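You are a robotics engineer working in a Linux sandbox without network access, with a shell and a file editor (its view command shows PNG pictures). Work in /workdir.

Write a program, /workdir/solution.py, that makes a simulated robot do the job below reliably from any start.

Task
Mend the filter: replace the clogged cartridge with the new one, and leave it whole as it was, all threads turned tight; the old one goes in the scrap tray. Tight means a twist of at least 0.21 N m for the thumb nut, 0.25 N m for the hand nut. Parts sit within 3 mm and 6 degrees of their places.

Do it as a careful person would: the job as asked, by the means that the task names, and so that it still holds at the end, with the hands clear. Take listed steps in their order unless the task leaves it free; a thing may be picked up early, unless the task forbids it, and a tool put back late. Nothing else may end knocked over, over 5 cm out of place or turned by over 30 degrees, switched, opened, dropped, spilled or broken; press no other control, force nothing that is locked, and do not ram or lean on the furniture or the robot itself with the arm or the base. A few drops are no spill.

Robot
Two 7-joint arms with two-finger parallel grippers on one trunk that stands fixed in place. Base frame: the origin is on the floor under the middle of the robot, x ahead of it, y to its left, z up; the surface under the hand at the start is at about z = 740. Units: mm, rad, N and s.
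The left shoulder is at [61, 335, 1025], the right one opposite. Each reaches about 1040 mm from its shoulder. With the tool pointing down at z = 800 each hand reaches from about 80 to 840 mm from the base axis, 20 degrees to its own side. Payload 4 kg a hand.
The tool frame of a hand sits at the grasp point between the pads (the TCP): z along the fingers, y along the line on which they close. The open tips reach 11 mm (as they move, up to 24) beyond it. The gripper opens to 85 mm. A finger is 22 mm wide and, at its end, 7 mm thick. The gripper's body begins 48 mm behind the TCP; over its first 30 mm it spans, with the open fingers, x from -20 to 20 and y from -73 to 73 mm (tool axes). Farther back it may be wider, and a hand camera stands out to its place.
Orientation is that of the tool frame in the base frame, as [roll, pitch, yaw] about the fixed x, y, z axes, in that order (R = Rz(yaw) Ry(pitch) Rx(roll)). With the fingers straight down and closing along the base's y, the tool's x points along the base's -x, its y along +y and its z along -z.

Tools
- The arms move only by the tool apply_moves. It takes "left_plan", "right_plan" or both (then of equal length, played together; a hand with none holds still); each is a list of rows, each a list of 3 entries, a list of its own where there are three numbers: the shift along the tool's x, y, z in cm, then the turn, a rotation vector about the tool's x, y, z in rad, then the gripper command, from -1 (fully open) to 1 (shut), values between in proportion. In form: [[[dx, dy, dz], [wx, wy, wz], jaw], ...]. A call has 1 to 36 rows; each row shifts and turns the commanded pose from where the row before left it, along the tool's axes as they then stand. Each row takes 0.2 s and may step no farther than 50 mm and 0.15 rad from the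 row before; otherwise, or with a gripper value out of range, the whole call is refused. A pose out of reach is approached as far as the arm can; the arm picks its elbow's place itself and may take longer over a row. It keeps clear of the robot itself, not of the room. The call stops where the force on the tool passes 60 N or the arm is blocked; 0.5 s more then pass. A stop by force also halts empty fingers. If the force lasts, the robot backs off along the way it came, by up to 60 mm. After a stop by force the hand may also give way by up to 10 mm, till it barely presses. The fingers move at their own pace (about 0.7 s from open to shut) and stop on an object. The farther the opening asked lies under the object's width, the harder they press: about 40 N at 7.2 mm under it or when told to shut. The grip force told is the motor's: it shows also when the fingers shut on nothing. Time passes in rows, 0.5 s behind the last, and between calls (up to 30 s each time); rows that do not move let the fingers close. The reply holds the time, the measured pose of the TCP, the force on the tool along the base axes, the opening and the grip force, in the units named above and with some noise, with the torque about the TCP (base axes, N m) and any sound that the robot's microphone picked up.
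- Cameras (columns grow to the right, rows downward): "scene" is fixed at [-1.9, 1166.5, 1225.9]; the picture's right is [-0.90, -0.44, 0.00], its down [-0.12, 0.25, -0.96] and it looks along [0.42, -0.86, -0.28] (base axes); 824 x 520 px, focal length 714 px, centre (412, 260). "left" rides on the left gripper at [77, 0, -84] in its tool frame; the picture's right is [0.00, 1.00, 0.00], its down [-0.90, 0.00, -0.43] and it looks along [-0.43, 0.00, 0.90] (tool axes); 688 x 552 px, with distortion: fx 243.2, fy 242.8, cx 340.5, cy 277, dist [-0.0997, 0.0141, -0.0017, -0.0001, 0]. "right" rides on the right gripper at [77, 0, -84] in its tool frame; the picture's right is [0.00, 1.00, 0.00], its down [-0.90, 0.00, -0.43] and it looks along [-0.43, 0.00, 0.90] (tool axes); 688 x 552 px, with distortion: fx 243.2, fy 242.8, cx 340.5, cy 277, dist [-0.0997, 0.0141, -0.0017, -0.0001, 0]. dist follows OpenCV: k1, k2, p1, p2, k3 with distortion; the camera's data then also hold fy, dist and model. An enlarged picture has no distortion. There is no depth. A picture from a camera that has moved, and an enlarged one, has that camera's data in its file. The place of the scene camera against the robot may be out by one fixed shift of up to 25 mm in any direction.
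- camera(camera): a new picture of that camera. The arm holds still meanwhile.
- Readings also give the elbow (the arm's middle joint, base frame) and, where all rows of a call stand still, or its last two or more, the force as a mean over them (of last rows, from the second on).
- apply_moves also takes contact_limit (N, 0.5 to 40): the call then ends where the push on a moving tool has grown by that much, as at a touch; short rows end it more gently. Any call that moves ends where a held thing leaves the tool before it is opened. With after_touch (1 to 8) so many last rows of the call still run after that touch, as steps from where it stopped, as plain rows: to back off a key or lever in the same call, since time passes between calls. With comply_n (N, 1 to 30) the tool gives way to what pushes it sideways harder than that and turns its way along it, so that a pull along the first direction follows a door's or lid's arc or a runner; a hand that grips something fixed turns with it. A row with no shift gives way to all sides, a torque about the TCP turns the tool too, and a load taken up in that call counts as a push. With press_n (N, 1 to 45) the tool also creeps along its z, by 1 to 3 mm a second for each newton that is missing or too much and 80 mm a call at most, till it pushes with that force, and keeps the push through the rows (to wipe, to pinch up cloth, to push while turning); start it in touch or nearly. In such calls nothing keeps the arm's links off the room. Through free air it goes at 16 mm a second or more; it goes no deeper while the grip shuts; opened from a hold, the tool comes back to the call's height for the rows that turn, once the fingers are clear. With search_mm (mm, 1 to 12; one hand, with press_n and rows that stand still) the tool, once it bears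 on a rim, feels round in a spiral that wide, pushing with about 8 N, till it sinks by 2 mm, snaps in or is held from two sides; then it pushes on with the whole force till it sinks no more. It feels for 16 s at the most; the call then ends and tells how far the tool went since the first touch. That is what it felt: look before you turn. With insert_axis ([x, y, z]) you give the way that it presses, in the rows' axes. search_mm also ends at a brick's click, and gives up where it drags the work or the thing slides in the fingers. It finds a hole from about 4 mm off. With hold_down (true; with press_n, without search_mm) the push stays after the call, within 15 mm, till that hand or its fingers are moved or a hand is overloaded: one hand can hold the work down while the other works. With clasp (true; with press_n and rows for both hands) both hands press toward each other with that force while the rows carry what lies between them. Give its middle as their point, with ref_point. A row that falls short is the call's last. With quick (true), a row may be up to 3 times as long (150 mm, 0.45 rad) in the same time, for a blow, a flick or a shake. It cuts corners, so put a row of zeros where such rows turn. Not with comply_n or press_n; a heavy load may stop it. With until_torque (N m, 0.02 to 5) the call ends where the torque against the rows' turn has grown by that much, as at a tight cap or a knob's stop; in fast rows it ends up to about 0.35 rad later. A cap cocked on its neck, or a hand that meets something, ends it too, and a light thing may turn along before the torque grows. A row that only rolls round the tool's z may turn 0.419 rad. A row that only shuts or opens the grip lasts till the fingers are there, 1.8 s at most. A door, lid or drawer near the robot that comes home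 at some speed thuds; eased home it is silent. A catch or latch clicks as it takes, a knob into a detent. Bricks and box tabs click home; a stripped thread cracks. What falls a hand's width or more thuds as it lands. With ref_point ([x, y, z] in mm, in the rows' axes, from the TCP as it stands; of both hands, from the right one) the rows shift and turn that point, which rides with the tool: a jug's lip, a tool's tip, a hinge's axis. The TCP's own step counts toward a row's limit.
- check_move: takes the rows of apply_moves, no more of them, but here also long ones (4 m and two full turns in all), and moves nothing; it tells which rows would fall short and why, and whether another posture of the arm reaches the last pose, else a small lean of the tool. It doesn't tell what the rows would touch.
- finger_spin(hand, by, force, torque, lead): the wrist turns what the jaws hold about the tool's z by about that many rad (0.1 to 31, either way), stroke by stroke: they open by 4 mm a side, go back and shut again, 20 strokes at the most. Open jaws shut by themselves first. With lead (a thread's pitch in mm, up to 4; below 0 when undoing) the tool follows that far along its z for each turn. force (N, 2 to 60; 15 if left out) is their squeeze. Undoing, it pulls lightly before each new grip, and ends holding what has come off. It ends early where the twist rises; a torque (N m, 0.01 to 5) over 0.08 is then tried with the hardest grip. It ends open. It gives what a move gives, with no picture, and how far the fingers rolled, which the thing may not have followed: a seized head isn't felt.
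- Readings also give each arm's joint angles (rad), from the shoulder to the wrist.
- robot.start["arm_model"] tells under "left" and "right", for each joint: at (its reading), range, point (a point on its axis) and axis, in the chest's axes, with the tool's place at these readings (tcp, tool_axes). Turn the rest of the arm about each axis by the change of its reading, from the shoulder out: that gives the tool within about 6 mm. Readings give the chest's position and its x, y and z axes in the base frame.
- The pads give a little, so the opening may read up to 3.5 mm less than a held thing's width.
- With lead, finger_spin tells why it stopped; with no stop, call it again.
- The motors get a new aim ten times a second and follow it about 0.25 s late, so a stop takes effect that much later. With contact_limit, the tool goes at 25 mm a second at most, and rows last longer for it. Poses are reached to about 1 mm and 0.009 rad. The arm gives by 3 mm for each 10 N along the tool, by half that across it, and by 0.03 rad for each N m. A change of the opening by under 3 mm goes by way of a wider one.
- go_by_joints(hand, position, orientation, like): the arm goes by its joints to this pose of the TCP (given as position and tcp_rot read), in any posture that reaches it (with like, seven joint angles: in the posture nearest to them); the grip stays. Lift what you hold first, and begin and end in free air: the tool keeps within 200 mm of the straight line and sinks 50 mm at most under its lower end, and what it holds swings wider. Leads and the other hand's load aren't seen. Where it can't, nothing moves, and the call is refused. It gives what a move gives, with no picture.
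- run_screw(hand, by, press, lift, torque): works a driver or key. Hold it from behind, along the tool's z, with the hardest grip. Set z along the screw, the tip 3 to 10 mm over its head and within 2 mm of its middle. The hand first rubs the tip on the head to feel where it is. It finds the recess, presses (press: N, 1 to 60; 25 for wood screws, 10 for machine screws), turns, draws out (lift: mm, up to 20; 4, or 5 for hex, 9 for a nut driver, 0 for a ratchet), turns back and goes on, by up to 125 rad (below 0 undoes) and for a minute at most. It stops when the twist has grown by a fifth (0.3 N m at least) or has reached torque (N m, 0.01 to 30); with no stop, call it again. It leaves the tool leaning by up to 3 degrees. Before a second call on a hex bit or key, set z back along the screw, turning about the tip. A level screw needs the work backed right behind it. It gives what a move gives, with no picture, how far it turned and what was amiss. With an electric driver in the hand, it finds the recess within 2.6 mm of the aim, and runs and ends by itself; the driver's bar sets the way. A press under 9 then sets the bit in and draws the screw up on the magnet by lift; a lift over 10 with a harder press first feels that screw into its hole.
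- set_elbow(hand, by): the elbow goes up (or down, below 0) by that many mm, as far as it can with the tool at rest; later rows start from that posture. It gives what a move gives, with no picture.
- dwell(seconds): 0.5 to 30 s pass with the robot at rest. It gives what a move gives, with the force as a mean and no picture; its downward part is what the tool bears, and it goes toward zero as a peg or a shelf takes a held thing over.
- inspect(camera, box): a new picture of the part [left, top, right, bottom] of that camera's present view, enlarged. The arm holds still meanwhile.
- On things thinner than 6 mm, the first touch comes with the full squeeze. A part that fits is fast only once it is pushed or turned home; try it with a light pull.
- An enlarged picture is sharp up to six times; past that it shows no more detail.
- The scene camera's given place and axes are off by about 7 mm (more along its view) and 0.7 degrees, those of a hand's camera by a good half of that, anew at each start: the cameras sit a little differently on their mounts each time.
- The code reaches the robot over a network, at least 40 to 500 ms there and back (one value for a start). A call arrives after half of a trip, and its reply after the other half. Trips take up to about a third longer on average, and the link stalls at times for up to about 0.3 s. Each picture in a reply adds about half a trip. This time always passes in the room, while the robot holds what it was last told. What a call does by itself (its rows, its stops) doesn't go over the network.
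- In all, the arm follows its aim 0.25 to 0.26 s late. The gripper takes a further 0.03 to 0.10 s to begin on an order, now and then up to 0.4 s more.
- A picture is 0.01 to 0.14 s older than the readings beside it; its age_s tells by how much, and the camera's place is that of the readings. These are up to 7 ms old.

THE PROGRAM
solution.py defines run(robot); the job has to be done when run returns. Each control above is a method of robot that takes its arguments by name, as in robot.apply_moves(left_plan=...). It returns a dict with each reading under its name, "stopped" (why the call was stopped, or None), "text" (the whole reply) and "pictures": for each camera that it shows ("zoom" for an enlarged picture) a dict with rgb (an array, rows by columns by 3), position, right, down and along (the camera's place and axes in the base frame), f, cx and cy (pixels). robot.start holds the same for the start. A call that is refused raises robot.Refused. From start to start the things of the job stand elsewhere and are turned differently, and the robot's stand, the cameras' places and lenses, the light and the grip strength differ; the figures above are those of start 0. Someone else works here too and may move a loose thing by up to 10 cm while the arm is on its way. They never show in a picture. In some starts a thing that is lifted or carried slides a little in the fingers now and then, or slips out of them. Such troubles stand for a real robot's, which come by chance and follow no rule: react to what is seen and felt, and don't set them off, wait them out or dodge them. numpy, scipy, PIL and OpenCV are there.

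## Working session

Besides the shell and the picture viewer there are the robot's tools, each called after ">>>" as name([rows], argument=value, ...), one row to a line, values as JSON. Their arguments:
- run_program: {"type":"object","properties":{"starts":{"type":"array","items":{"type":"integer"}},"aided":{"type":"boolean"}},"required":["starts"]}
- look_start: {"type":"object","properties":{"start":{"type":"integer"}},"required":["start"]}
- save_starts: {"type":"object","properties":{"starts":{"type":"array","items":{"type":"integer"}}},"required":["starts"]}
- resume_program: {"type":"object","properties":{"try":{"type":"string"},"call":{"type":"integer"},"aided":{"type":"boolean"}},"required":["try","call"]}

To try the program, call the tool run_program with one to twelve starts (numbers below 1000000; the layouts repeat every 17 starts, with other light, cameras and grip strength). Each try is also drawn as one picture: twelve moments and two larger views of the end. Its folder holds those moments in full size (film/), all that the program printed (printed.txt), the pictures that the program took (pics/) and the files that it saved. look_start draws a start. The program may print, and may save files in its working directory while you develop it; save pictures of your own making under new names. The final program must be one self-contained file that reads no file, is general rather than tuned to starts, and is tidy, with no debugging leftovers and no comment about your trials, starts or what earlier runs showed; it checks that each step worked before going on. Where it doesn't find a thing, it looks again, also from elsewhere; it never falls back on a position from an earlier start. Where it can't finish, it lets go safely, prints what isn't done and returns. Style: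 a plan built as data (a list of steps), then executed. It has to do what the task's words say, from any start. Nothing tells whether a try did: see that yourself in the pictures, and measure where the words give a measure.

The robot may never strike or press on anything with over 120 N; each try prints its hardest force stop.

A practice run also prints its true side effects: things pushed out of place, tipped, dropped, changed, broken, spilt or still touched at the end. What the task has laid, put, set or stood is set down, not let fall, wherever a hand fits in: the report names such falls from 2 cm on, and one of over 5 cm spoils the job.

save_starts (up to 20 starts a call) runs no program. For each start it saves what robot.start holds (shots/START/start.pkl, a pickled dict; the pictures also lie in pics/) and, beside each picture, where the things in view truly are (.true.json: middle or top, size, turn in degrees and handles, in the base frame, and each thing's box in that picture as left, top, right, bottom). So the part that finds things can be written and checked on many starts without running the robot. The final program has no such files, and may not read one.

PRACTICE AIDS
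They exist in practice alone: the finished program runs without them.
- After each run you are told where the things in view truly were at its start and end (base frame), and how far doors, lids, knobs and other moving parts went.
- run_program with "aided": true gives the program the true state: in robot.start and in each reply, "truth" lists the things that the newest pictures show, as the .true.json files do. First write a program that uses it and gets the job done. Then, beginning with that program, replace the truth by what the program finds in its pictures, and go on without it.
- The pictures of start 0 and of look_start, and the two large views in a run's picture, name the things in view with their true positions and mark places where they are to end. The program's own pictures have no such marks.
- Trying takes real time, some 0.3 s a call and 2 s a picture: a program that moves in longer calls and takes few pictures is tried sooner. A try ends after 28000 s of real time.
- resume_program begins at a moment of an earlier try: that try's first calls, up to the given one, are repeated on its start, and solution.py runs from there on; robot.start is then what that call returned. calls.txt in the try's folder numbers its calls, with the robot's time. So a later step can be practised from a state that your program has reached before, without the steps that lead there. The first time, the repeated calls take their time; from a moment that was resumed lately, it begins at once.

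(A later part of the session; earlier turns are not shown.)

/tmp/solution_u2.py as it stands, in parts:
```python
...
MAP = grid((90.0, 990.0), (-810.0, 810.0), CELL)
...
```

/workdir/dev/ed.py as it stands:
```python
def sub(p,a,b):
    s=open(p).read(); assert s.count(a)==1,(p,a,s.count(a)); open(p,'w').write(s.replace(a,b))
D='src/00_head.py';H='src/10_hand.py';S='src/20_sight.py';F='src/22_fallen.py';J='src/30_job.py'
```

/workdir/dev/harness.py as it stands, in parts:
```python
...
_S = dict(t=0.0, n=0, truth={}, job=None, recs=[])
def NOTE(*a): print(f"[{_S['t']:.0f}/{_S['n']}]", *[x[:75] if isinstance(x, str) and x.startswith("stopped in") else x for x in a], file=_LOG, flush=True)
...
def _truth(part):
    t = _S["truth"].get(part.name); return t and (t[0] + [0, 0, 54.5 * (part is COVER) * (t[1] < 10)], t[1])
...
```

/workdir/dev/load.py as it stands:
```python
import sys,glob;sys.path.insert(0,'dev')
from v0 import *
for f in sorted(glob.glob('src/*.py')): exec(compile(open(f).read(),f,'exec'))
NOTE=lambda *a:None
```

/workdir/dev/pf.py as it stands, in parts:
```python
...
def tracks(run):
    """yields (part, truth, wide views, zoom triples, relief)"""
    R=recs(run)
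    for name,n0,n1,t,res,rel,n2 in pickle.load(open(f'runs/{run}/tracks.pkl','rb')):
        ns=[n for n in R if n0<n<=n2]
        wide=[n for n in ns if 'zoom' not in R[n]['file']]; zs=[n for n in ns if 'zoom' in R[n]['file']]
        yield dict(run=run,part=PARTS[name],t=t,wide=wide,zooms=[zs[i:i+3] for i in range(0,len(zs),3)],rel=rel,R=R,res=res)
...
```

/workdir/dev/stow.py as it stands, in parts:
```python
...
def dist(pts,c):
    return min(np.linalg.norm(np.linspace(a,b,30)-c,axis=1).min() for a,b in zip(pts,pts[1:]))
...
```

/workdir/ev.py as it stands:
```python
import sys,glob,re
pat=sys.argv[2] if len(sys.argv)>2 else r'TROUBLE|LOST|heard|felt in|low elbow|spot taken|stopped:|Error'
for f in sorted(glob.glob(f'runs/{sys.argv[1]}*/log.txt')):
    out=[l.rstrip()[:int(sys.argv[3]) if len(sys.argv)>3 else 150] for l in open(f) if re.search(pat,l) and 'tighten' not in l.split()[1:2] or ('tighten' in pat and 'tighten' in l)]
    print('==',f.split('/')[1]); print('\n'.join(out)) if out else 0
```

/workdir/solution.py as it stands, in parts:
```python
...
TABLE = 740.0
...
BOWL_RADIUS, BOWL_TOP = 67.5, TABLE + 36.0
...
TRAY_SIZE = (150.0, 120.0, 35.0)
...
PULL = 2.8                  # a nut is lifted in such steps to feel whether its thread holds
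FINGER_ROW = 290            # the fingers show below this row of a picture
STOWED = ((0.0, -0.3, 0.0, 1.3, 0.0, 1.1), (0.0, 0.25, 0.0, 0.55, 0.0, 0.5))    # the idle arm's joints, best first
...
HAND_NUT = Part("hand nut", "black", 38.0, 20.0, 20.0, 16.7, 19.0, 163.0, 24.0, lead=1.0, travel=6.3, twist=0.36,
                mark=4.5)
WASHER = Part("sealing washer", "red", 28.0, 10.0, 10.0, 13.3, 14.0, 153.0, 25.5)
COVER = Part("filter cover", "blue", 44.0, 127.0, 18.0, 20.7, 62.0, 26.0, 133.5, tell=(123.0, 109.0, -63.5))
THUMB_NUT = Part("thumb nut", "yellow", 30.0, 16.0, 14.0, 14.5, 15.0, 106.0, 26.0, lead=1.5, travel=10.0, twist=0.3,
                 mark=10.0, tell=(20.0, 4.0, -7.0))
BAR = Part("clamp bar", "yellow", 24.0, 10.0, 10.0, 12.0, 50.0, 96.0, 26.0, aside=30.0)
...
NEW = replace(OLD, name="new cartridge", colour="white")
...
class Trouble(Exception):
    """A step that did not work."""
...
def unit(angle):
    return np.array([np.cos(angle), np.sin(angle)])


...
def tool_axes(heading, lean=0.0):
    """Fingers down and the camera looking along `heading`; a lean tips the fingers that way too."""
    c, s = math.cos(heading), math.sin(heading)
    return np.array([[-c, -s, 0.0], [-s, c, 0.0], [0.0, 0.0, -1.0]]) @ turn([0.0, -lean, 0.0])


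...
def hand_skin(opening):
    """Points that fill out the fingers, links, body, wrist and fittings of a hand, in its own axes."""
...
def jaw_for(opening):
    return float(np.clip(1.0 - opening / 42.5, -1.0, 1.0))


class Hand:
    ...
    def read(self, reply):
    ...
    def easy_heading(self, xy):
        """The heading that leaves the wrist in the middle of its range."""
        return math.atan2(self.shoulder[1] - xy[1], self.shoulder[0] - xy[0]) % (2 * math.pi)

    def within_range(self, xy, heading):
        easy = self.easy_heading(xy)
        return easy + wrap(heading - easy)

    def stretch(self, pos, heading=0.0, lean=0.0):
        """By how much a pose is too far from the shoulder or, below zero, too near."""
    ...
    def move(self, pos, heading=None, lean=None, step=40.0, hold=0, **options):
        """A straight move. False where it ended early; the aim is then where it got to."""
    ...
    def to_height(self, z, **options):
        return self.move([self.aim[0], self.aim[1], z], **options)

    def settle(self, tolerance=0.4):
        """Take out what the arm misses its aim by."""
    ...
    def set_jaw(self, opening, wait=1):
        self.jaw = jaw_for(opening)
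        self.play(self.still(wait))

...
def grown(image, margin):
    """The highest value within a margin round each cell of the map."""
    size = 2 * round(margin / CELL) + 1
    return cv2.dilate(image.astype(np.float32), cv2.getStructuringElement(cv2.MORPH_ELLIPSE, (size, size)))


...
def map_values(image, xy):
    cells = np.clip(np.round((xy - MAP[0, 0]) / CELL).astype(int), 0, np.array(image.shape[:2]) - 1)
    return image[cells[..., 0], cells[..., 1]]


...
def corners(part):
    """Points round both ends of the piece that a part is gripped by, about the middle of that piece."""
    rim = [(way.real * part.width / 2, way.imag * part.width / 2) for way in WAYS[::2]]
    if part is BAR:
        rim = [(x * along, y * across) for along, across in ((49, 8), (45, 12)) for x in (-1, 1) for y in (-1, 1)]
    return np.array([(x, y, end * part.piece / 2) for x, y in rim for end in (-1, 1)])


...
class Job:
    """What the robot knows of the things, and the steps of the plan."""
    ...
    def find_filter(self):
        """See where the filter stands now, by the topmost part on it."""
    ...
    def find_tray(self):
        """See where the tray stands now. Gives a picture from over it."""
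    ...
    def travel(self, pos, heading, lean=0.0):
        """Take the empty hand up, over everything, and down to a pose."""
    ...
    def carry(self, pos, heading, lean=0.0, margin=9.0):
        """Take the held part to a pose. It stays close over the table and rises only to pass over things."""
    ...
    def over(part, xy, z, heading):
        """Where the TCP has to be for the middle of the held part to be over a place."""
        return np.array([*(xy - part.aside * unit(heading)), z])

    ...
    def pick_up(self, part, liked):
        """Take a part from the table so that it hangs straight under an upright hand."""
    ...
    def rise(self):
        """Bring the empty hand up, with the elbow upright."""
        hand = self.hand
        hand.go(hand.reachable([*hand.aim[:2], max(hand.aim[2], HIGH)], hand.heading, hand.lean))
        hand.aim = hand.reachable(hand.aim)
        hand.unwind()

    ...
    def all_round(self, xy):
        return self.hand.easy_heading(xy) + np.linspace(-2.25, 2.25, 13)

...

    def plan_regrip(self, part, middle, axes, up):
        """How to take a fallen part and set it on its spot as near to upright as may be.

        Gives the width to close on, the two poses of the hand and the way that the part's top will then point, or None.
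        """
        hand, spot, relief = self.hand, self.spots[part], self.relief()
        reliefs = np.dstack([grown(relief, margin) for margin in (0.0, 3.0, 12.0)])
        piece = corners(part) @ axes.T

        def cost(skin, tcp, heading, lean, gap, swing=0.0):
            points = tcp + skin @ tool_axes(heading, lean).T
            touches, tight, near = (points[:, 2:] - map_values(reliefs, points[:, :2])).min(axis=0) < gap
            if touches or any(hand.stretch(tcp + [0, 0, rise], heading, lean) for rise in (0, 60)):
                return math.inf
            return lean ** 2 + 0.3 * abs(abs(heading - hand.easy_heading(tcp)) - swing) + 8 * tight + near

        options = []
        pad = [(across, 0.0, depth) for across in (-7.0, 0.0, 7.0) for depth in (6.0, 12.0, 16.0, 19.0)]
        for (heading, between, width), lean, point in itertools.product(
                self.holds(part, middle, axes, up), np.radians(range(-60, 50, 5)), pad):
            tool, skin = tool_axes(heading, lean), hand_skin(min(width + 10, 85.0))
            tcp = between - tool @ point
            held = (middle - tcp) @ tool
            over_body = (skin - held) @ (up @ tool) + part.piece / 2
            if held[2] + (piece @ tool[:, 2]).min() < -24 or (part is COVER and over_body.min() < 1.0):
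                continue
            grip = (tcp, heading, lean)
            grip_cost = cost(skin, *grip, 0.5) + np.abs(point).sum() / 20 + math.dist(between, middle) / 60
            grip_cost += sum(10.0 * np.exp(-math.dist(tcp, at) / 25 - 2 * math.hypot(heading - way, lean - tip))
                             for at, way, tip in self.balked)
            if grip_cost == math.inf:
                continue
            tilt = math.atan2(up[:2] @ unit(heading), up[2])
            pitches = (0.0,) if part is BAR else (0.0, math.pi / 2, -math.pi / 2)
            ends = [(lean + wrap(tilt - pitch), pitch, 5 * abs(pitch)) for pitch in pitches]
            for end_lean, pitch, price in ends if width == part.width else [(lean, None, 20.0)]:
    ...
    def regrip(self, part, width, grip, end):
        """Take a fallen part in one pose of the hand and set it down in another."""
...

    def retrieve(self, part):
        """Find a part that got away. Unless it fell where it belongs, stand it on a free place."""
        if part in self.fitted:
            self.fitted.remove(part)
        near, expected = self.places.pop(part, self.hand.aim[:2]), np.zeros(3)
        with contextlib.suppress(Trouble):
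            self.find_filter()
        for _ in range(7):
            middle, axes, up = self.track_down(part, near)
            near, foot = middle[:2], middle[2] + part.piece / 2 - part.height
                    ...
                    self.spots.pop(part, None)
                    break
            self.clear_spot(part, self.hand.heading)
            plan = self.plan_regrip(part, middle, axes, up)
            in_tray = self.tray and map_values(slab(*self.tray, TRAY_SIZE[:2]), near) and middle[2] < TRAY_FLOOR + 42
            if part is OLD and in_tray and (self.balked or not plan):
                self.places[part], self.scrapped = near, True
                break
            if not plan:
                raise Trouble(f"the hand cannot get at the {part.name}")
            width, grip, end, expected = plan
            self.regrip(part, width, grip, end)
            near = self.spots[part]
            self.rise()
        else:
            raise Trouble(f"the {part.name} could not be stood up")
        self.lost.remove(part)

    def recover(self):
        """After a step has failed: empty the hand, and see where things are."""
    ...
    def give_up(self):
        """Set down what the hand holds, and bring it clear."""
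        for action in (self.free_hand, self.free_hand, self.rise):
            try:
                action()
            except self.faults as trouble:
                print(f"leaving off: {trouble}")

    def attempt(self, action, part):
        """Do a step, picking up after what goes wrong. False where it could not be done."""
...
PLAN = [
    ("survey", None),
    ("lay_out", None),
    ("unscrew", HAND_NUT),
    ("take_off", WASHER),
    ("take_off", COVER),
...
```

```bash
cd /workdir && python3 - <<'E'
exec(open('dev/ed.py').read())
sub(J,'''    def plan_regrip(self, part, middle, axes, up):
        """How to take a fallen part and set it on its spot as near to upright as may be.

        Gives the width to close on, the two poses of the hand and the way that the part's top will then point, or None.
        """
        hand, spot, relief = self.hand, self.spots[part], self.relief()
        reliefs = np.dstack([grown(relief, margin) for margin in (0.0, 3.0, 12.0)])
        piece = corners(part) @ axes.T

        def cost(skin, tcp, heading, lean, gap, swing=0.0):
            points = tcp + skin @ tool_axes(heading, lean).T
            touches, tight, near = (points[:, 2:] - map_values(reliefs, points[:, :2])).min(axis=0) < gap
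            if touches or any(hand.stretch(tcp + [0, 0, rise], heading, lean) for rise in (0, 60)):
                return math.inf
            return lean ** 2 + 0.3 * abs(abs(heading - hand.easy_heading(tcp)) - swing) + 8 * tight + near

        options = []
''','''    def pose_cost(self):
        """A function that tells how awkward a pose is; infinitely so where the hand would touch or fall short."""
        hand, relief = self.hand, self.relief()
        reliefs = np.dstack([grown(relief, margin) for margin in (0.0, 3.0, 12.0)])

        def cost(skin, tcp, heading, lean, gap=0.5, swing=0.0):
            points = tcp + skin @ tool_axes(heading, lean).T
            touches, tight, near = (points[:, 2:] - map_values(reliefs, points[:, :2])).min(axis=0) < gap
            if touches or any(hand.stretch(tcp + [0, 0, rise], heading, lean) for rise in (0, 60)):
                return math.inf
            return lean ** 2 + 0.3 * abs(abs(heading - hand.easy_heading(tcp)) - swing) + 8 * tight + near

        return cost

    def plan_regrip(self, part, middle, axes, up):
        """How to take a fallen part and set it on its spot as near to upright as may be.

        Gives the width to close on, the two poses of the hand and the way that the part's top will then point, or None.
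        """
        spot, cost, piece = self.spots[part], self.pose_cost(), corners(part) @ axes.T
        options = []
''')
sub(J,'grip_cost = cost(skin, *grip, 0.5) + ','grip_cost = cost(skin, *grip) + ')
sub(J,'''    def retrieve(self, part):
''','''    def way_out(self, part, middle, axes):
        """The shift that takes a fallen part farthest from what is next to it, without rolling it."""
        relief = self.relief()
        level = (relief < middle[2] + (corners(part) @ axes[2]).min() + 4.0) & (self.bare | (relief > TABLE))
        room = cv2.distanceTransform(level.astype(np.uint8), cv2.DIST_L2, 5)
        rolls = part is not BAR and abs(axes[2, 2]) < 0.5
        ways = math.atan2(axes[1, 2], axes[0, 2]) + np.arange(0, math.tau, math.pi if rolls else 0.3)
        paths = np.linspace(0.0, DRAG * unit(ways).T, 6)
        return np.array([*paths[-1, np.argmax(map_values(room, middle[:2] + paths).sum(axis=0))], 0.0])

    def drag(self, part, middle, axes, shift):
        """Set the shut fingertips on a part that they do not fit round, and draw it along."""
        hand, cost = self.hand, self.pose_cost()
        top = middle + [0.0, 0.0, (corners(part) @ axes[2]).max()]
        poses = [(top - TIPS * tool_axes(heading, lean)[:, 2], heading, lean)
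                 for heading in self.all_round(middle) for lean in np.radians(range(-20, 25, 5))]
        costs = [sum(cost(hand_skin(0.0), at, *way) for at in (tcp, tcp + shift)) for tcp, *way in poses]
        if part is COVER or math.dist(middle[:2], self.axis) < BOWL_RADIUS or min(costs) == math.inf:
            raise Trouble(f"the hand cannot get at the {part.name}")
        tcp, *way = poses[np.argmin(costs)]
        NOTE("   drag", tcp, np.degrees(way), shift)
        hand.jaw = jaw_for(2.0)
        self.travel(tcp + [0, 0, 60], *way)
        hand.settle(1.0)
        if not hand.to_height(tcp[2] - 8.0, step=4, contact_limit=2):
            hand.to_height(hand.aim[2] - 1.0, hold=2)
            NOTE("   on it", hand.pos - tcp, hand.force)
            hand.move(hand.aim + shift, step=4, contact_limit=8)
        NOTE("   dragged", hand.pos - tcp, hand.force, hand.stopped)
        hand.to_height(hand.aim[2] + 60, step=20)

    def retrieve(self, part):
''')
sub(J,'''            if not plan:
                raise Trouble(f"the hand cannot get at the {part.name}")
            width, grip, end, expected = plan
            NOTE("   regrip", width, grip[0], np.degrees(grip[1:]), end[0], np.degrees(end[1:]), expected)
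            self.regrip(part, width, grip, end)
            near = self.spots[part]
            self.rise()
''','''            if plan:
                width, grip, end, expected = plan
                NOTE("   regrip", width, grip[0], np.degrees(grip[1:]), end[0], np.degrees(end[1:]), expected)
                self.regrip(part, width, grip, end)
                near = self.spots[part]
            else:
                self.drag(part, middle, axes, self.way_out(part, middle, axes))
            self.rise()
''')
sub(D,'''FINGER_ROW = 290 ''','''TIPS = 24.0                 # the shut fingers reach this far beyond the TCP
DRAG = 40.0                 # a part that lies against something is drawn this far
FINGER_ROW = 290 ''')
E
cat > dev/x_wall.py <<'E'

# practice: let parts go next to the tray's wall or the filter's plate, then recover
_rng = np.random.default_rng()
_plan = Job.plan_regrip
_W = dict(force=False)
def _plan2(s, part, middle, axes, up):
    p = _plan(s, part, middle, axes, up)
    if p is None: NOTE("NOPLAN", part.name, _truth(part))
    elif _W["force"] and math.dist(middle[:2], s.axis) > 70: NOTE("FORCED", part.name, _truth(part)); p = None
    _W["force"] = False
    return p
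Job.plan_regrip = _plan2
def _stage(job, part):
    hand = job.hand
    job.rise(); job.find_tray(); job.find_filter()
    job.pick_up(part, hand.easy_heading(job.places[part]))
    for _ in range(500):
        lean = 0.0 if part is BAR else _rng.choice([0.0, 0.85, 0.85])
        side = _rng.integers(4) * math.pi / 2
        if _rng.uniform() < 0.5:
            mid, yaw = job.tray; half = np.array(TRAY_SIZE[:2]) / 2; k = int(round(side / (math.pi / 2))) % 2
            inside = _rng.uniform() < 0.25
            out = half[k] + (-1 if inside else 1) * (part.width / 2 + _rng.uniform(2, 12))
            xy = mid + out * unit(yaw + side) + _rng.uniform(-35, 35) * unit(yaw + side + math.pi / 2)
            heading = yaw + side + math.pi * (not inside) + _rng.uniform(-0.8, 0.8); foot = 52; where = "tray in" if inside else "tray out"
        else:
            xy = job.axis + (78 + part.width / 2 + _rng.uniform(-3, 8)) * unit(job.inlet + side) + _rng.uniform(-50, 50) * unit(job.inlet + side + math.pi / 2)
            heading = math.atan2(*(job.axis - xy)[::-1]) + _rng.uniform(-0.5, 0.5); foot = 42; where = "plate"
        heading = hand.within_range(xy, heading)
        tcp = job.over(part, xy - (part.grip - part.height / 2) * math.sin(lean) * unit(heading), TABLE + foot + part.grip, heading)
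        if abs(heading - hand.easy_heading(xy)) > 2.3 or xy[0] < 290: continue
        if job.pose_cost()(hand_skin(part.width + 20), tcp, heading, lean, 8.0) < 3: break
    NOTE("STAGE", part.name, where, xy, round(lean, 2))
    job.carry(tcp, heading, lean, margin=30.0)
    hand.load = None; hand.set_jaw(part.width + 20, 4)
    hand.to_height(hand.aim[2] + 50)
    job.lost.add(part)
def _run(robot):
    job = Job(robot)
    full = _rng.uniform() < 0.5
    for action, part in PLAN[:7 if full else 4]:
        if not job.attempt(action, part): return
    parts = [HAND_NUT, WASHER, NEW] + [THUMB_NUT, BAR] * full
    n = 0
    while parts and _S["n"] < 1450:
        part = parts[n % len(parts)]; n += 1
        try: _stage(job, part)
        except job.faults as t: NOTE("STAGE FAILED", t); job.lost |= {t.part} if isinstance(t, Lost) else set()
        _W["force"] = _rng.uniform() < 0.35; t0 = _S["t"]
        for k in range(3):
            try:
                job.recover(); NOTE("RECOVERED", part.name, _truth(part), "in", round(_S["t"] - t0)); break
            except job.faults as t:
                NOTE("TROUBLE", t)
                if isinstance(t, Lost): job.lost.add(t.part)
        else:
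            NOTE("FAILED", part.name, _truth(part)); job.lost.clear(); parts.remove(part); job.give_up()
E
cat src/*.py dev/harness.py dev/x_wall.py > solution.py && python3 -c "import ast;ast.parse(open('solution.py').read())"; tail -12 dev/harness.py | head -6; cat dev/t_carry.py | head -30
```

```text
    t = _truth(part); NOTE("TRACKED", part.name, r[0], "up", r[2], "err", r[0] - t[0], "tilt", t[1], "from axis", round(np.linalg.norm(t[0][:2] - s.axis)))
    _S["tracks"].append((part.name, n0, _S["n"], t, r, s.relief(), _S["n"]))
    return r
Job.track_down = _track2
_S["tracks"] = []
_run = run
# offline smoke test of carry and plan_regrip with a fake arm
exec(open('dev/pf.py').read())
NOTE=print
class R:
    start=start(0); Refused=RuntimeError
job=Job(R); h=job.hand
run='019_start0';Rr=recs(run)
job.bare=functools.reduce(np.logical_or,[mk(Rr[n],run).bare for n in sorted(Rr)[:4]])|disc([441,406],45)
job.axis=np.array([454.,168]);job.inlet=math.radians(74);job.tray=(np.array([508.,-101]),math.radians(-82));job.places[NEW]=np.array([441.,406])
def go(pos,heading=None,lean=None,**k):
    h.aim=np.array(pos,float);h.heading=h.heading if heading is None else heading;h.lean=h.lean if lean is None else lean;print('   go',h.aim,round(h.heading,2),'foot',round(h.aim[2]-h.load.grip-740))
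h.go=go
for p in (COVER,BAR,HAND_NUT,THUMB_NUT,WASHER): job.choose_spot(p)
for p in (HAND_NUT,WASHER,COVER,THUMB_NUT,BAR,OLD):
    job.fitted.remove(p);h.load=p;xy,h.heading=job.seat(p);h.aim=job.over(p,xy,p.free+p.grip,h.heading);t=time.time()
    if p is OLD: job.carry([508,-101,744+76+55],h.heading)
    else: job.carry(job.over(p,job.spots[p],TABLE+p.grip+GAP,h.heading),h.heading);job.places[p]=job.spots.pop(p);job.yaws[p]=h.heading
    print(time.time()-t)
p=NEW;h.load=p;h.aim=job.over(p,job.places.pop(p),TABLE+p.grip+GAP,h.heading);job.carry(job.over(p,job.seat(p)[0],p.free+p.grip,job.seat(p)[1]),job.seat(p)[1])
rel=job.relief();cv2.imwrite('/tmp/m.png',cv2.resize(np.clip(np.sqrt(rel-740)*15,0,255).astype(np.uint8)[::-1,::-1],None,fx=1.5,fy=1.5))
job.choose_spot(NEW)
for part,m,r in ((NEW,[646,300,758],(90,0,-5)),(NEW,[400,520,758],(90,0,30)),(HAND_NUT,[648,359,759],(90,0,-5)),(HAND_NUT,[600,300,750],(180,0,0)),(COVER,[420,520,802],(90,0,40))):
    ax=Rotation.from_euler('xyz',r,degrees=True).as_matrix();t=time.time();job.spots[part]=job.spots[NEW]
    try: w,g,e,x=job.plan_regrip(part,np.array(m,float),ax,ax[:,2]);print(part.name,w,g[0],np.degrees(g[1:]),e[0],np.degrees(e[1:]),x,time.time()-t)
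    except Trouble as t: print(t)
```

```bash
cd /workdir && cat dev/pf.py | head -20; cat > dev/t_drag.py <<'E'
import sys;sys.path.insert(0,'dev')
exec(open('dev/pf.py').read())
import pickle
NOTE=print
class R:
    start=start(0); Refused=RuntimeError
for run,part,axis,inlet,tray in (('027_start120',HAND_NUT,(410.68,195.57),138,([430.66,-86.65],1.609)),('027_start123',WASHER,(354.16,170.72),126,([401.4,-137.9],1.373))):
    job=Job(R);h=job.hand
    tr=[t for t in pickle.load(open(f'runs/{run}/tracks.pkl','rb')) if t[0]==part.name][-1]
    rel=tr[5];job.relief=lambda:rel;job.axis=np.array(axis);job.inlet=math.radians(inlet);job.tray=(np.array(tray[0]),tray[1])
    job.bare=(MAP[...,0]>200)&(MAP[...,0]<700)&(rel<=TABLE);job.spots[part]=np.array([420.,560])
    middle,axes,up=tr[4];t=time.time()
    print(part.name,middle,job.plan_regrip(part,middle,axes,up),time.time()-t)
    job.travel=lambda *a:print('travel',a);h.settle=lambda *a:0
    def move(pos,*a,**k): print('move',pos,k);h.aim=np.array(pos);return 'contact_limit' not in k
    h.move=move
    sh=job.way_out(part,middle,axes);job.drag(part,middle,axes,sh)
    print('after',job.plan_regrip(part,middle+sh,axes,up))
exec(open('dev/x_wall.py').read().split('def _run')[0].replace('_truth(part)','0'))
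for n in ('rise','find_tray','find_filter'): setattr(job,n,lambda:0)
job.pick_up=lambda *a:0;job.carry=lambda *a,**k:print('carry',a);h.set_jaw=lambda *a:0;h.move=lambda *a,**k:1
for p in (HAND_NUT,WASHER,NEW,BAR,THUMB_NUT)*2:
    job.places[p]=np.array([400,400.]);t=time.time();_stage(job,p);print(round(time.time()-t,2))
E
python3 dev/t_drag.py 2>&1 | cut -c1-220
```

```text
exec(open('dev/load.py').read())
import time
PARTS={p.name:p for p in (HAND_NUT,WASHER,COVER,THUMB_NUT,BAR,OLD,NEW)}
def mk(r,run):
    v=View(loadpic(r['file']),r['rot'],r['mount'],rows=None if 'zoom' in r['file'] else 290)
    if 'zoom' in r['file']: v.table_tones=View(loadpic(f'runs/{run}/pics/000_left.png')).table_tones
    return v
def draw(views,part,m,a,size=260):
    out=[]
    for v in views:
        im=v.picture['rgb'].copy(); e,_=silhouettes(v,part,m[None],a[None])
        for p in e[0]: cv2.circle(im,(int(round(p.real)),int(round(p.imag))),2,(255,0,255),-1)
        out.append(cv2.resize(im,(size,size*4//5),interpolation=cv2.INTER_AREA))
    return np.hstack(out)
def tracks(run):
    """yields (part, truth, wide views, zoom triples, relief)"""
    R=recs(run)
    for name,n0,n1,t,res,rel,n2 in pickle.load(open(f'runs/{run}/tracks.pkl','rb')):
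        ns=[n for n in R if n0<n<=n2]
        wide=[n for n in ns if 'zoom' not in R[n]['file']]; zs=[n for n in ns if 'zoom' in R[n]['file']]
hand nut [413.28   7.89 759.  ] None 0.12016820907592773
   drag [413.28   7.89 802.  ] [137.08   0.  ] [-30.06  26.39   0.  ]
travel (array([413.28,   7.89, 862.  ]), np.float64(2.392484440453396), np.float64(0.0))
move [np.float64(463.5), np.float64(422.4), np.float64(794.0)] {'step': 4, 'contact_limit': 2}
move [np.float64(463.5), np.float64(422.4), np.float64(793.0)] {'hold': 2}
   on it [ 50.22 414.51 254.  ] [ 0.  -0.1  0.5]
move [433.44 448.79 793.  ] {'step': 4, 'contact_limit': 8}
   dragged [ 50.22 414.51 254.  ] [ 0.  -0.1  0.5] None
move [np.float64(433.43844850585043), np.float64(448.7875561915952), np.float64(853.0)] {'step': 20}
after (38.0, (array([392.39,  26.22, 773.55]), 2.421187912280113, np.float64(0.6981317007977318)), (array([405.71, 562.76, 762.21]), np.float64(2.9510933432854998), np.float64(-0.8726646259971648)), array([-0.,  0.,  1.]
sealing washer [400.92 267.82 745.  ] None 0.5101635456085205
   drag [406.21 271.09 773.18] [211.74  15.  ] [33.01 22.59  0.  ]
travel (array([406.21, 271.09, 833.18]), np.float64(3.695521186459051), np.float64(0.2617993877991494))
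move [np.float64(463.5), np.float64(422.4), np.float64(765.1822198309376)] {'step': 4, 'contact_limit': 2}
move [np.float64(463.5), np.float64(422.4), np.float64(764.1822198309376)] {'hold': 2}
   on it [ 57.29 151.31 282.82] [ 0.  -0.1  0.5]
move [496.51 444.99 764.18] {'step': 4, 'contact_limit': 8}
   dragged [ 57.29 151.31 282.82] [ 0.  -0.1  0.5] None
move [np.float64(496.51342459638715), np.float64(444.9856989358014), np.float64(824.1822198309376)] {'step': 20}
after (28.0, (array([433.94, 290.41, 764.  ]), np.float64(3.3967331007648247), np.float64(0.0)), (array([420., 560., 764.]), np.float64(3.7010933432854998), np.float64(0.0)), array([0., 0., 1.]))
STAGE hand nut plate [299.66  84.82] 0.85
carry (array([292.94,  76.73, 806.  ]), 0.8782063915330389, np.float64(0.85))
0.0
STAGE sealing washer plate [341.16 272.09] 0.0
carry (array([341.16, 272.09, 807.5 ]), 4.397885008026363, np.float64(0.0))
0.0
STAGE new cartridge plate [409.19 269.98] 0.85
carry (array([421.53, 298.2 , 858.  ]), 4.300335724184871, np.float64(0.85))
0.0
STAGE clamp bar tray out [ 317.09 -150.69] 0.0
carry (array([ 287.95, -143.53,  818.  ]), np.float64(-0.2407785814880521), 0.0)
0.0
STAGE thumb nut tray out [403.52 -39.32] 0.85
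carry (array([412.26, -29.  , 818.  ]), np.float64(4.009515589628091), np.float64(0.85))
0.0
STAGE hand nut plate [449.47 213.09] 0.85
carry (array([456.19, 221.19, 806.  ]), 4.020432014591112, np.float64(0.85))
0.0
STAGE sealing washer plate [424.67 226.86] 0.85
carry (array([439.58, 230.7 , 807.5 ]), 3.393319028104135, np.float64(0.85))
0.0
STAGE new cartridge tray in [ 387.44 -183.59] 0.85
carry (array([ 407.88, -160.55,  868.  ]), np.float64(3.986511556770826), np.float64(0.85))
0.0
STAGE clamp bar tray out [ 383.78 -230.89] 0.0
carry (array([ 381.24, -260.78,  818.  ]), np.float64(1.4861299502223715), 0.0)
0.0
STAGE thumb nut plate [414.91 245.14] 0.0
carry (array([414.91, 245.14, 808.  ]), 4.08101605377496, np.float64(0.0))
0.0
```

>>> run_program(starts=[300,301,302,303,304,305,306,307,308,309,310,311], aided=true)

```text
start 300: the program ran to its end; ended at 2266 s after 1517 calls; force stops 0; side effects: none; picture: runs/029_start300/film.png
truly, at the start (base frame, mm): filter head middle [396.0, 90.0, 827.0], turned -70.0 degrees; new cartridge middle [438.0, 312.0, 778.0], turned 160.0 degrees; carbon cartridge middle [408.0, 56.0, 804.0], turned -70.0 degrees; clamp bar middle [396.0, 90.0, 841.0], turned -70.0 degrees; filter cover middle [396.0, 90.0, 829.0], turned -70.0 degrees; sealing washer middle [396.0, 90.0, 898.0], turned -70.0 degrees; thumb nut middle [396.0, 90.0, 854.0], turned -70.0 degrees; hand nut middle [396.0, 90.0, 913.0], turned -70.0 degrees; clogged cartridge middle [384.0, 124.0, 804.0], turned -70.0 degrees; scrap top [448.0, -260.0, 744.0], turned -105.0 degrees; filter leaflet middle [747.0, 307.0, 873.0], turned -87.0 degrees; scrap tray middle [448.0, -260.0, 757.0], turned -105.0 degrees
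truly, at the end (base frame, mm): filter head middle [396.0, 90.0, 827.0], turned -70.0 degrees; new cartridge middle [523.0, 387.0, 778.0], turned -96.0 degrees; carbon cartridge middle [409.0, 56.0, 804.0], turned -70.0 degrees; clamp bar middle [396.0, 90.0, 841.0], turned -70.0 degrees; filter cover middle [397.0, 90.0, 829.0], turned -66.0 degrees; sealing washer middle [519.0, -110.0, 745.0], turned 58.0 degrees; thumb nut middle [396.0, 90.0, 854.0], turned -70.0 degrees; hand nut middle [561.0, 172.0, 750.0], turned 126.0 degrees; clogged cartridge middle [384.0, 124.0, 804.0], turned -70.0 degrees; scrap top [449.0, -260.0, 744.0], turned -105.0 degrees

start 301: the program ran to its end; ended at 2428 s after 1507 calls; force stops 0; side effects: none; picture: runs/029_start301/film.png
truly, at the start (base frame, mm): filter head middle [382.0, 59.0, 827.0], turned -57.0 degrees; new cartridge middle [377.0, 304.0, 778.0], turned -35.0 degrees; carbon cartridge middle [402.0, 29.0, 804.0], turned -57.0 degrees; clamp bar middle [382.0, 59.0, 841.0], turned -57.0 degrees; filter cover middle [382.0, 59.0, 829.0], turned -57.0 degrees; sealing washer middle [382.0, 59.0, 898.0], turned -57.0 degrees; thumb nut middle [382.0, 59.0, 854.0], turned -57.0 degrees; hand nut middle [382.0, 59.0, 913.0], turned -57.0 degrees; clogged cartridge middle [363.0, 90.0, 804.0], turned -57.0 degrees; scrap top [353.0, -244.0, 744.0], turned -108.0 degrees; scrap tray middle [353.0, -244.0, 757.0], turned -108.0 degrees; filter leaflet middle [706.0, 376.0, 873.0], turned -88.0 degrees
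truly, at the end (base frame, mm): filter head middle [382.0, 59.0, 827.0], turned -57.0 degrees; new cartridge middle [360.0, 266.0, 778.0], turned -166.0 degrees; carbon cartridge middle [402.0, 29.0, 804.0], turned -57.0 degrees; clamp bar middle [382.0, 59.0, 841.0], turned -57.0 degrees; filter cover middle [382.0, 59.0, 829.0], turned -58.0 degrees; sealing washer middle [462.0, 278.0, 745.0], turned -154.0 degrees; thumb nut middle [382.0, 59.0, 854.0], turned -57.0 degrees; hand nut middle [349.0, -251.0, 754.0], turned -78.0 degrees; clogged cartridge middle [363.0, 90.0, 804.0], turned -57.0 degrees; scrap top [353.0, -244.0, 744.0], turned -108.0 degrees

start 302: the program ran to its end; ended at 2412 s after 1506 calls; force stops 0; side effects: none; picture: runs/029_start302/film.png
truly, at the start (base frame, mm): filter head middle [498.0, 30.0, 827.0], turned -64.0 degrees; new cartridge middle [464.0, 273.0, 778.0], turned 20.0 degrees; carbon cartridge middle [514.0, -2.0, 804.0], turned -64.0 degrees; clamp bar middle [498.0, 30.0, 841.0], turned -64.0 degrees; filter cover middle [498.0, 30.0, 829.0], turned -64.0 degrees; sealing washer middle [498.0, 30.0, 898.0], turned -64.0 degrees; thumb nut middle [498.0, 30.0, 854.0], turned -64.0 degrees; hand nut middle [498.0, 30.0, 913.0], turned -64.0 degrees; clogged cartridge middle [482.0, 62.0, 804.0], turned -64.0 degrees; scrap top [511.0, -230.0, 744.0], turned -108.0 degrees; scrap tray middle [511.0, -230.0, 757.0], turned -108.0 degrees; filter leaflet middle [820.0, 294.0, 873.0], turned -97.0 degrees
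truly, at the end (base frame, mm): filter head middle [498.0, 30.0, 827.0], turned -64.0 degrees; new cartridge middle [458.0, 227.0, 778.0], turned 44.0 degrees; carbon cartridge middle [514.0, -2.0, 804.0], turned -64.0 degrees; clamp bar middle [450.0, 506.0, 745.0], turned 23.0 degrees; filter cover middle [616.0, 371.0, 803.0], turned -63.0 degrees; sealing washer middle [564.0, 544.0, 745.0], turned 88.0 degrees; thumb nut middle [444.0, 333.0, 748.0], turned -82.0 degrees; hand nut middle [608.0, 200.0, 750.0], turned -77.0 degrees; clogged cartridge middle [482.0, 62.0, 804.0], turned -64.0 degrees; scrap top [510.0, -233.0, 744.0], turned -108.0 degrees; scrap tray middle [510.0, -233.0, 757.0], turned -108.0 degrees
take_off: the clamp bar slipped out of the fingers

start 303: the program ran to its end; ended at 2323 s after 1566 calls; force stops 0; side effects: none; picture: runs/029_start303/film.png
truly, at the start (base frame, mm): filter head middle [327.0, 65.0, 827.0], turned -72.0 degrees; new cartridge middle [479.0, 147.0, 778.0], turned 117.0 degrees; carbon cartridge middle [338.0, 30.0, 804.0], turned -72.0 degrees; clamp bar middle [327.0, 65.0, 841.0], turned -72.0 degrees; filter cover middle [327.0, 65.0, 829.0], turned -72.0 degrees; sealing washer middle [327.0, 65.0, 898.0], turned -72.0 degrees; thumb nut middle [327.0, 65.0, 854.0], turned -72.0 degrees; hand nut middle [327.0, 65.0, 913.0], turned -72.0 degrees; clogged cartridge middle [315.0, 99.0, 804.0], turned -72.0 degrees; scrap top [378.0, -186.0, 744.0], turned -83.0 degrees; scrap tray middle [378.0, -186.0, 757.0], turned -83.0 degrees; filter leaflet middle [638.0, 269.0, 873.0], turned -90.0 degrees
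truly, at the end (base frame, mm): filter head middle [327.0, 65.0, 827.0], turned -72.0 degrees; new cartridge middle [494.0, 679.0, 778.0], turned -149.0 degrees; carbon cartridge middle [338.0, 30.0, 804.0], turned -72.0 degrees; clamp bar middle [354.0, 504.0, 745.0], turned 30.0 degrees; filter cover middle [366.0, 290.0, 803.0], turned -73.0 degrees; thumb nut middle [480.0, 237.0, 748.0], turned 155.0 degrees; hand nut middle [348.0, 688.0, 750.0], turned -49.0 degrees; clogged cartridge middle [316.0, 99.0, 804.0], turned -72.0 degrees; scrap top [379.0, -191.0, 744.0], turned -83.0 degrees; scrap tray middle [379.0, -191.0, 757.0], turned -83.0 degrees; filter leaflet middle [638.0, 269.0, 873.0], turned -90.0 degrees

start 304: the program ran to its end; ended at 2164 s after 1485 calls; force stops 0; side effects: none; picture: runs/029_start304/film.png
truly, at the start (base frame, mm): filter head middle [411.0, 28.0, 827.0], turned -62.0 degrees; new cartridge middle [469.0, 201.0, 778.0], turned -81.0 degrees; carbon cartridge middle [428.0, -3.0, 804.0], turned -62.0 degrees; clamp bar middle [411.0, 28.0, 841.0], turned -62.0 degrees; filter cover middle [411.0, 28.0, 829.0], turned -62.0 degrees; sealing washer middle [411.0, 28.0, 898.0], turned -62.0 degrees; thumb nut middle [411.0, 28.0, 854.0], turned -62.0 degrees; hand nut middle [411.0, 28.0, 913.0], turned -62.0 degrees; clogged cartridge middle [394.0, 60.0, 804.0], turned -62.0 degrees; scrap top [606.0, -224.0, 744.0], turned -88.0 degrees; filter leaflet middle [695.0, 293.0, 873.0], turned -94.0 degrees; scrap tray middle [606.0, -224.0, 757.0], turned -88.0 degrees
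truly, at the end (base frame, mm): filter head middle [411.0, 28.0, 827.0], turned -62.0 degrees; new cartridge middle [363.0, 210.0, 778.0], turned -127.0 degrees; carbon cartridge middle [428.0, -4.0, 804.0], turned -62.0 degrees; clamp bar middle [516.0, 595.0, 745.0], turned 30.0 degrees; filter cover middle [404.0, 369.0, 803.0], turned -62.0 degrees; thumb nut middle [495.0, 222.0, 748.0], turned -53.0 degrees; hand nut middle [499.0, -237.0, 750.0], turned 0.0 degrees; clogged cartridge middle [394.0, 60.0, 804.0], turned -62.0 degrees; scrap top [617.0, -227.0, 744.0], turned -85.0 degrees

start 305: the program ran to its end; ended at 2265 s after 1543 calls; force stops 0; side effects: rf sediment on the floor; picture: runs/029_start305/film.png
truly, at the start (base frame, mm): filter head middle [424.0, 146.0, 827.0], turned -103.0 degrees; new cartridge middle [382.0, 417.0, 778.0], turned 54.0 degrees; carbon cartridge middle [416.0, 111.0, 804.0], turned -103.0 degrees; clamp bar middle [424.0, 146.0, 841.0], turned -103.0 degrees; filter cover middle [424.0, 146.0, 829.0], turned -103.0 degrees; sealing washer middle [424.0, 146.0, 898.0], turned -103.0 degrees; thumb nut middle [424.0, 146.0, 854.0], turned -103.0 degrees; hand nut middle [424.0, 146.0, 913.0], turned -103.0 degrees; clogged cartridge middle [432.0, 181.0, 804.0], turned -103.0 degrees; scrap top [358.0, -100.0, 744.0], turned -59.0 degrees; scrap tray middle [358.0, -100.0, 757.0], turned -59.0 degrees; filter leaflet middle [676.0, 549.0, 873.0], turned -107.0 degrees
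truly, at the end (base frame, mm): filter head middle [424.0, 146.0, 827.0], turned -103.0 degrees; carbon cartridge middle [416.0, 111.0, 804.0], turned -103.0 degrees; clamp bar middle [424.0, 146.0, 841.0], turned -103.0 degrees; filter cover middle [424.0, 146.0, 829.0], turned -103.0 degrees; sealing washer middle [612.0, 228.0, 745.0], turned 51.0 degrees; thumb nut middle [424.0, 146.0, 854.0], turned -103.0 degrees; hand nut middle [308.0, 501.0, 750.0], turned -64.0 degrees; clogged cartridge middle [432.0, 181.0, 804.0], turned -103.0 degrees; scrap top [360.0, -98.0, 744.0], turned -58.0 degrees; scrap tray middle [360.0, -98.0, 757.0], turned -58.0 degrees

start 306: the program ran to its end; ended at 2540 s after 1495 calls; force stops 0; side effects: rf nut on the floor; picture: runs/029_start306/film.png
truly, at the start (base frame, mm): filter head middle [454.0, 168.0, 827.0], turned -106.0 degrees; new cartridge middle [441.0, 406.0, 778.0], turned 110.0 degrees; carbon cartridge middle [444.0, 133.0, 804.0], turned -106.0 degrees; clamp bar middle [454.0, 168.0, 841.0], turned -106.0 degrees; filter cover middle [454.0, 168.0, 829.0], turned -106.0 degrees; sealing washer middle [454.0, 168.0, 898.0], turned -106.0 degrees; thumb nut middle [454.0, 168.0, 854.0], turned -106.0 degrees; hand nut middle [454.0, 168.0, 913.0], turned -106.0 degrees; clogged cartridge middle [464.0, 202.0, 804.0], turned -106.0 degrees; scrap top [508.0, -101.0, 744.0], turned -82.0 degrees; scrap tray middle [508.0, -101.0, 757.0], turned -82.0 degrees; filter leaflet middle [750.0, 246.0, 873.0], turned -95.0 degrees
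truly, at the end (base frame, mm): filter head middle [454.0, 167.0, 827.0], turned -106.0 degrees; new cartridge middle [448.0, 371.0, 778.0], turned -158.0 degrees; carbon cartridge middle [445.0, 133.0, 804.0], turned -106.0 degrees; clamp bar middle [406.0, 654.0, 745.0], turned -57.0 degrees; filter cover middle [575.0, 528.0, 803.0], turned -106.0 degrees; sealing washer middle [366.0, 6.0, 745.0], turned 125.0 degrees; hand nut middle [558.0, 348.0, 750.0], turned 83.0 degrees; clogged cartridge middle [464.0, 202.0, 804.0], turned -106.0 degrees; scrap top [509.0, -114.0, 744.0], turned -77.0 degrees; scrap tray middle [509.0, -114.0, 757.0], turned -77.0 degrees; filter leaflet middle [750.0, 246.0, 873.0], turned -95.0 degrees

start 307: the program ran to its end; ended at 2205 s after 1543 calls; force stops 0; side effects: none; picture: runs/029_start307/film.png
truly, at the start (base frame, mm): filter head middle [411.0, 195.0, 827.0], turned -40.0 degrees; new cartridge middle [466.0, 420.0, 778.0], turned 25.0 degrees; carbon cartridge middle [439.0, 172.0, 804.0], turned -40.0 degrees; clamp bar middle [411.0, 195.0, 841.0], turned -40.0 degrees; filter cover middle [411.0, 195.0, 829.0], turned -40.0 degrees; sealing washer middle [411.0, 195.0, 898.0], turned -40.0 degrees; thumb nut middle [411.0, 195.0, 854.0], turned -40.0 degrees; hand nut middle [411.0, 195.0, 913.0], turned -40.0 degrees; clogged cartridge middle [384.0, 218.0, 804.0], turned -40.0 degrees; scrap top [431.0, -91.0, 744.0], turned -88.0 degrees; scrap tray middle [431.0, -91.0, 757.0], turned -88.0 degrees; filter leaflet middle [714.0, 438.0, 873.0], turned -91.0 degrees
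truly, at the end (base frame, mm): filter head middle [411.0, 195.0, 827.0], turned -40.0 degrees; new cartridge middle [439.0, 404.0, 778.0], turned -26.0 degrees; carbon cartridge middle [439.0, 171.0, 804.0], turned -40.0 degrees; clamp bar middle [411.0, 195.0, 841.0], turned -40.0 degrees; filter cover middle [410.0, 194.0, 829.0], turned -40.0 degrees; sealing washer middle [557.0, 49.0, 745.0], turned 169.0 degrees; thumb nut middle [411.0, 195.0, 854.0], turned -40.0 degrees; hand nut middle [523.0, 330.0, 750.0], turned 43.0 degrees; clogged cartridge middle [384.0, 218.0, 804.0], turned -40.0 degrees; scrap top [431.0, -91.0, 744.0], turned -88.0 degrees; scrap tray middle [431.0, -91.0, 757.0], turned -88.0 degrees

start 308: the program ran to its end; ended at 2113 s after 1609 calls; force stops 0; side effects: none; picture: runs/029_start308/film.png
truly, at the start (base frame, mm): filter head middle [609.0, 55.0, 827.0], turned -82.0 degrees; new cartridge middle [426.0, 284.0, 778.0], turned 105.0 degrees; carbon cartridge middle [614.0, 20.0, 804.0], turned -82.0 degrees; clamp bar middle [609.0, 55.0, 841.0], turned -82.0 degrees; filter cover middle [609.0, 55.0, 829.0], turned -82.0 degrees; sealing washer middle [609.0, 55.0, 898.0], turned -82.0 degrees; thumb nut middle [609.0, 55.0, 854.0], turned -82.0 degrees; hand nut middle [609.0, 55.0, 913.0], turned -82.0 degrees; clogged cartridge middle [604.0, 91.0, 804.0], turned -82.0 degrees; scrap top [533.0, -257.0, 744.0], turned -104.0 degrees; scrap tray middle [533.0, -257.0, 757.0], turned -104.0 degrees; filter leaflet middle [775.0, 415.0, 873.0], turned -79.0 degrees
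truly, at the end (base frame, mm): filter head middle [606.0, 20.0, 827.0], turned -77.0 degrees; new cartridge middle [457.0, 159.0, 778.0], turned -36.0 degrees; carbon cartridge middle [614.0, -15.0, 804.0], turned -77.0 degrees; clamp bar middle [606.0, 20.0, 841.0], turned -77.0 degrees; filter cover middle [606.0, 20.0, 829.0], turned -71.0 degrees; sealing washer middle [648.0, -67.0, 754.0], turned -166.0 degrees; thumb nut middle [606.0, 20.0, 854.0], turned -77.0 degrees; hand nut middle [456.0, 275.0, 750.0], turned -118.0 degrees; clogged cartridge middle [597.0, 55.0, 804.0], turned -77.0 degrees; scrap top [533.0, -258.0, 744.0], turned -104.0 degrees; scrap tray middle [533.0, -258.0, 757.0], turned -104.0 degrees

start 309: the program ran to its end; ended at 2236 s after 1576 calls; force stops 0; side effects: none; picture: runs/029_start309/film.png
truly, at the start (base frame, mm): filter head middle [392.0, 188.0, 827.0], turned -100.0 degrees; new cartridge middle [290.0, 35.0, 778.0], turned -161.0 degrees; carbon cartridge middle [386.0, 153.0, 804.0], turned -100.0 degrees; clamp bar middle [392.0, 188.0, 841.0], turned -100.0 degrees; filter cover middle [392.0, 188.0, 829.0], turned -100.0 degrees; sealing washer middle [392.0, 188.0, 898.0], turned -100.0 degrees; thumb nut middle [392.0, 188.0, 854.0], turned -100.0 degrees; hand nut middle [392.0, 188.0, 913.0], turned -100.0 degrees; clogged cartridge middle [398.0, 224.0, 804.0], turned -100.0 degrees; scrap top [327.0, -161.0, 744.0], turned -103.0 degrees; filter leaflet middle [689.0, 433.0, 873.0], turned -90.0 degrees; scrap tray middle [327.0, -161.0, 757.0], turned -103.0 degrees
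truly, at the end (base frame, mm): filter head middle [392.0, 188.0, 827.0], turned -100.0 degrees; new cartridge middle [352.0, 691.0, 778.0], turned -112.0 degrees; carbon cartridge middle [386.0, 153.0, 804.0], turned -100.0 degrees; clamp bar middle [466.0, 604.0, 745.0], turned 33.0 degrees; filter cover middle [392.0, 406.0, 803.0], turned -100.0 degrees; sealing washer middle [589.0, 117.0, 745.0], turned 159.0 degrees; thumb nut middle [544.0, 39.0, 748.0], turned 124.0 degrees; hand nut middle [469.0, -17.0, 750.0], turned -167.0 degrees; clogged cartridge middle [398.0, 224.0, 804.0], turned -100.0 degrees; scrap top [336.0, -159.0, 744.0], turned -105.0 degrees

start 310: the program ran to its end; ended at 2217 s after 1528 calls; force stops 0; side effects: none; picture: runs/029_start310/film.png
truly, at the start (base frame, mm): filter head middle [355.0, 171.0, 827.0], turned -55.0 degrees; new cartridge middle [232.0, 365.0, 778.0], turned 11.0 degrees; carbon cartridge middle [375.0, 142.0, 804.0], turned -55.0 degrees; clamp bar middle [355.0, 171.0, 841.0], turned -55.0 degrees; filter cover middle [355.0, 171.0, 829.0], turned -55.0 degrees; sealing washer middle [355.0, 171.0, 898.0], turned -55.0 degrees; thumb nut middle [355.0, 171.0, 854.0], turned -55.0 degrees; hand nut middle [355.0, 171.0, 913.0], turned -55.0 degrees; clogged cartridge middle [334.0, 201.0, 804.0], turned -55.0 degrees; scrap top [395.0, -134.0, 744.0], turned -100.0 degrees; scrap tray middle [395.0, -134.0, 757.0], turned -100.0 degrees; filter leaflet middle [683.0, 290.0, 873.0], turned -78.0 degrees
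truly, at the end (base frame, mm): filter head middle [355.0, 171.0, 827.0], turned -55.0 degrees; new cartridge middle [471.0, 657.0, 778.0], turned -134.0 degrees; carbon cartridge middle [375.0, 142.0, 804.0], turned -55.0 degrees; clamp bar middle [357.0, 569.0, 745.0], turned 38.0 degrees; filter cover middle [448.0, 375.0, 803.0], turned -56.0 degrees; sealing washer middle [407.0, -177.0, 749.0], turned -51.0 degrees; thumb nut middle [461.0, 480.0, 748.0], turned 118.0 degrees; hand nut middle [378.0, -97.0, 763.0], turned 49.0 degrees; clogged cartridge middle [334.0, 201.0, 804.0], turned -55.0 degrees; scrap top [383.0, -118.0, 744.0], turned -100.0 degrees; scrap tray middle [383.0, -118.0, 757.0], turned -100.0 degrees

start 311: the program ran to its end; ended at 3125 s after 2164 calls; force stops 0; side effects: none; picture: runs/029_start311/film.png
truly, at the start (base frame, mm): filter head middle [587.0, 100.0, 827.0], turned -113.0 degrees; new cartridge middle [538.0, 294.0, 778.0], turned 116.0 degrees; carbon cartridge middle [572.0, 67.0, 804.0], turned -113.0 degrees; clamp bar middle [587.0, 100.0, 841.0], turned -113.0 degrees; filter cover middle [587.0, 100.0, 829.0], turned -113.0 degrees; sealing washer middle [587.0, 100.0, 898.0], turned -113.0 degrees; thumb nut middle [587.0, 100.0, 854.0], turned -113.0 degrees; hand nut middle [587.0, 100.0, 913.0], turned -113.0 degrees; clogged cartridge middle [601.0, 133.0, 804.0], turned -113.0 degrees; scrap top [538.0, -248.0, 744.0], turned -55.0 degrees; scrap tray middle [538.0, -248.0, 757.0], turned -55.0 degrees
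truly, at the end (base frame, mm): filter head middle [587.0, 100.0, 827.0], turned -113.0 degrees; new cartridge middle [594.0, -289.0, 762.0], turned 126.0 degrees; carbon cartridge middle [572.0, 67.0, 804.0], turned -113.0 degrees; clamp bar middle [500.0, 638.0, 745.0], turned -145.0 degrees; filter cover middle [612.0, 458.0, 803.0], turned -113.0 degrees; sealing washer middle [562.0, -41.0, 745.0], turned -20.0 degrees; thumb nut middle [630.0, 291.0, 748.0], turned 76.0 degrees; hand nut middle [475.0, -61.0, 750.0], turned 121.0 degrees; clogged cartridge middle [601.0, 133.0, 804.0], turned -113.0 degrees; scrap top [548.0, -255.0, 744.0], turned -54.0 degrees
```

```bash
cd /workdir && cp /tmp/solution_u2.py solution.py && for k in 'STAGE [a-z]' 'STAGE FAILED' NOPLAN FORCED '   drag ' RECOVERED '\] FAILED'; do echo "$k: $(cat runs/029*/log.txt | grep -c "$k")"; done; cat runs/029*/log.txt | grep "TROUBLE\|STAGE FAILED" | sed 's/^[^ ]* //; s/\[.*//' | sort | uniq -c | sort -rn; python3 ev.py 029 '\] FAILED' 150
```

```text
STAGE [a-z]: 81
STAGE FAILED: 4
NOPLAN: 45
FORCED: 30
   drag : 70
RECOVERED: 77
\] FAILED: 7
      5 TROUBLE the fingers met something over the sealing washer
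      4 TROUBLE the fingers did not close on the hand nut
      3 TROUBLE the hand nut is not to be seen
      3 TROUBLE the hand cannot get at the sealing washer
      3 TROUBLE the fingers did not close on the thumb nut
      2 TROUBLE the thumb nut slipped out of the fingers
      2 TROUBLE the new cartridge is not to be seen
      2 TROUBLE the new cartridge could not be stood up
      2 TROUBLE the hand cannot get at the new cartridge
      2 TROUBLE the clamp bar slipped out of the fingers
      1 TROUBLE the sealing washer could not be stood up
      1 TROUBLE the new cartridge slipped out of the fingers
      1 TROUBLE the new cartridge does not stand where it was put
      1 TROUBLE the hand does not reach 
      1 STAGE FAILED the hand does not reach 
      1 STAGE FAILED the fingers did not close on the thumb nut
      1 STAGE FAILED the fingers did not close on the sealing washer
      1 STAGE FAILED the fingers did not close on the hand nut
== 029_start300
== 029_start301
[1768/1071] FAILED hand nut (array([ 349., -251.,  754.]), 0)
== 029_start302
== 029_start303
== 029_start304
== 029_start305
[1497/1003] FAILED new cartridge (array([ 673., -422.,   18.]), 90)
== 029_start306
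[2532/1491] FAILED thumb nut (array([-620.,  792.,   16.]), 90)
== 029_start307
== 029_start308
[1505/1126] FAILED sealing washer (array([642., -35., 751.]), 35)
== 029_start309
== 029_start310
[1353/871] FAILED hand nut (array([ 390., -113.,  763.]), 90)
[2210/1524] FAILED sealing washer (array([ 407., -177.,  749.]), 0)
== 029_start311
[3119/2160] FAILED new cartridge (array([ 594., -289.,  762.]), 90)
```

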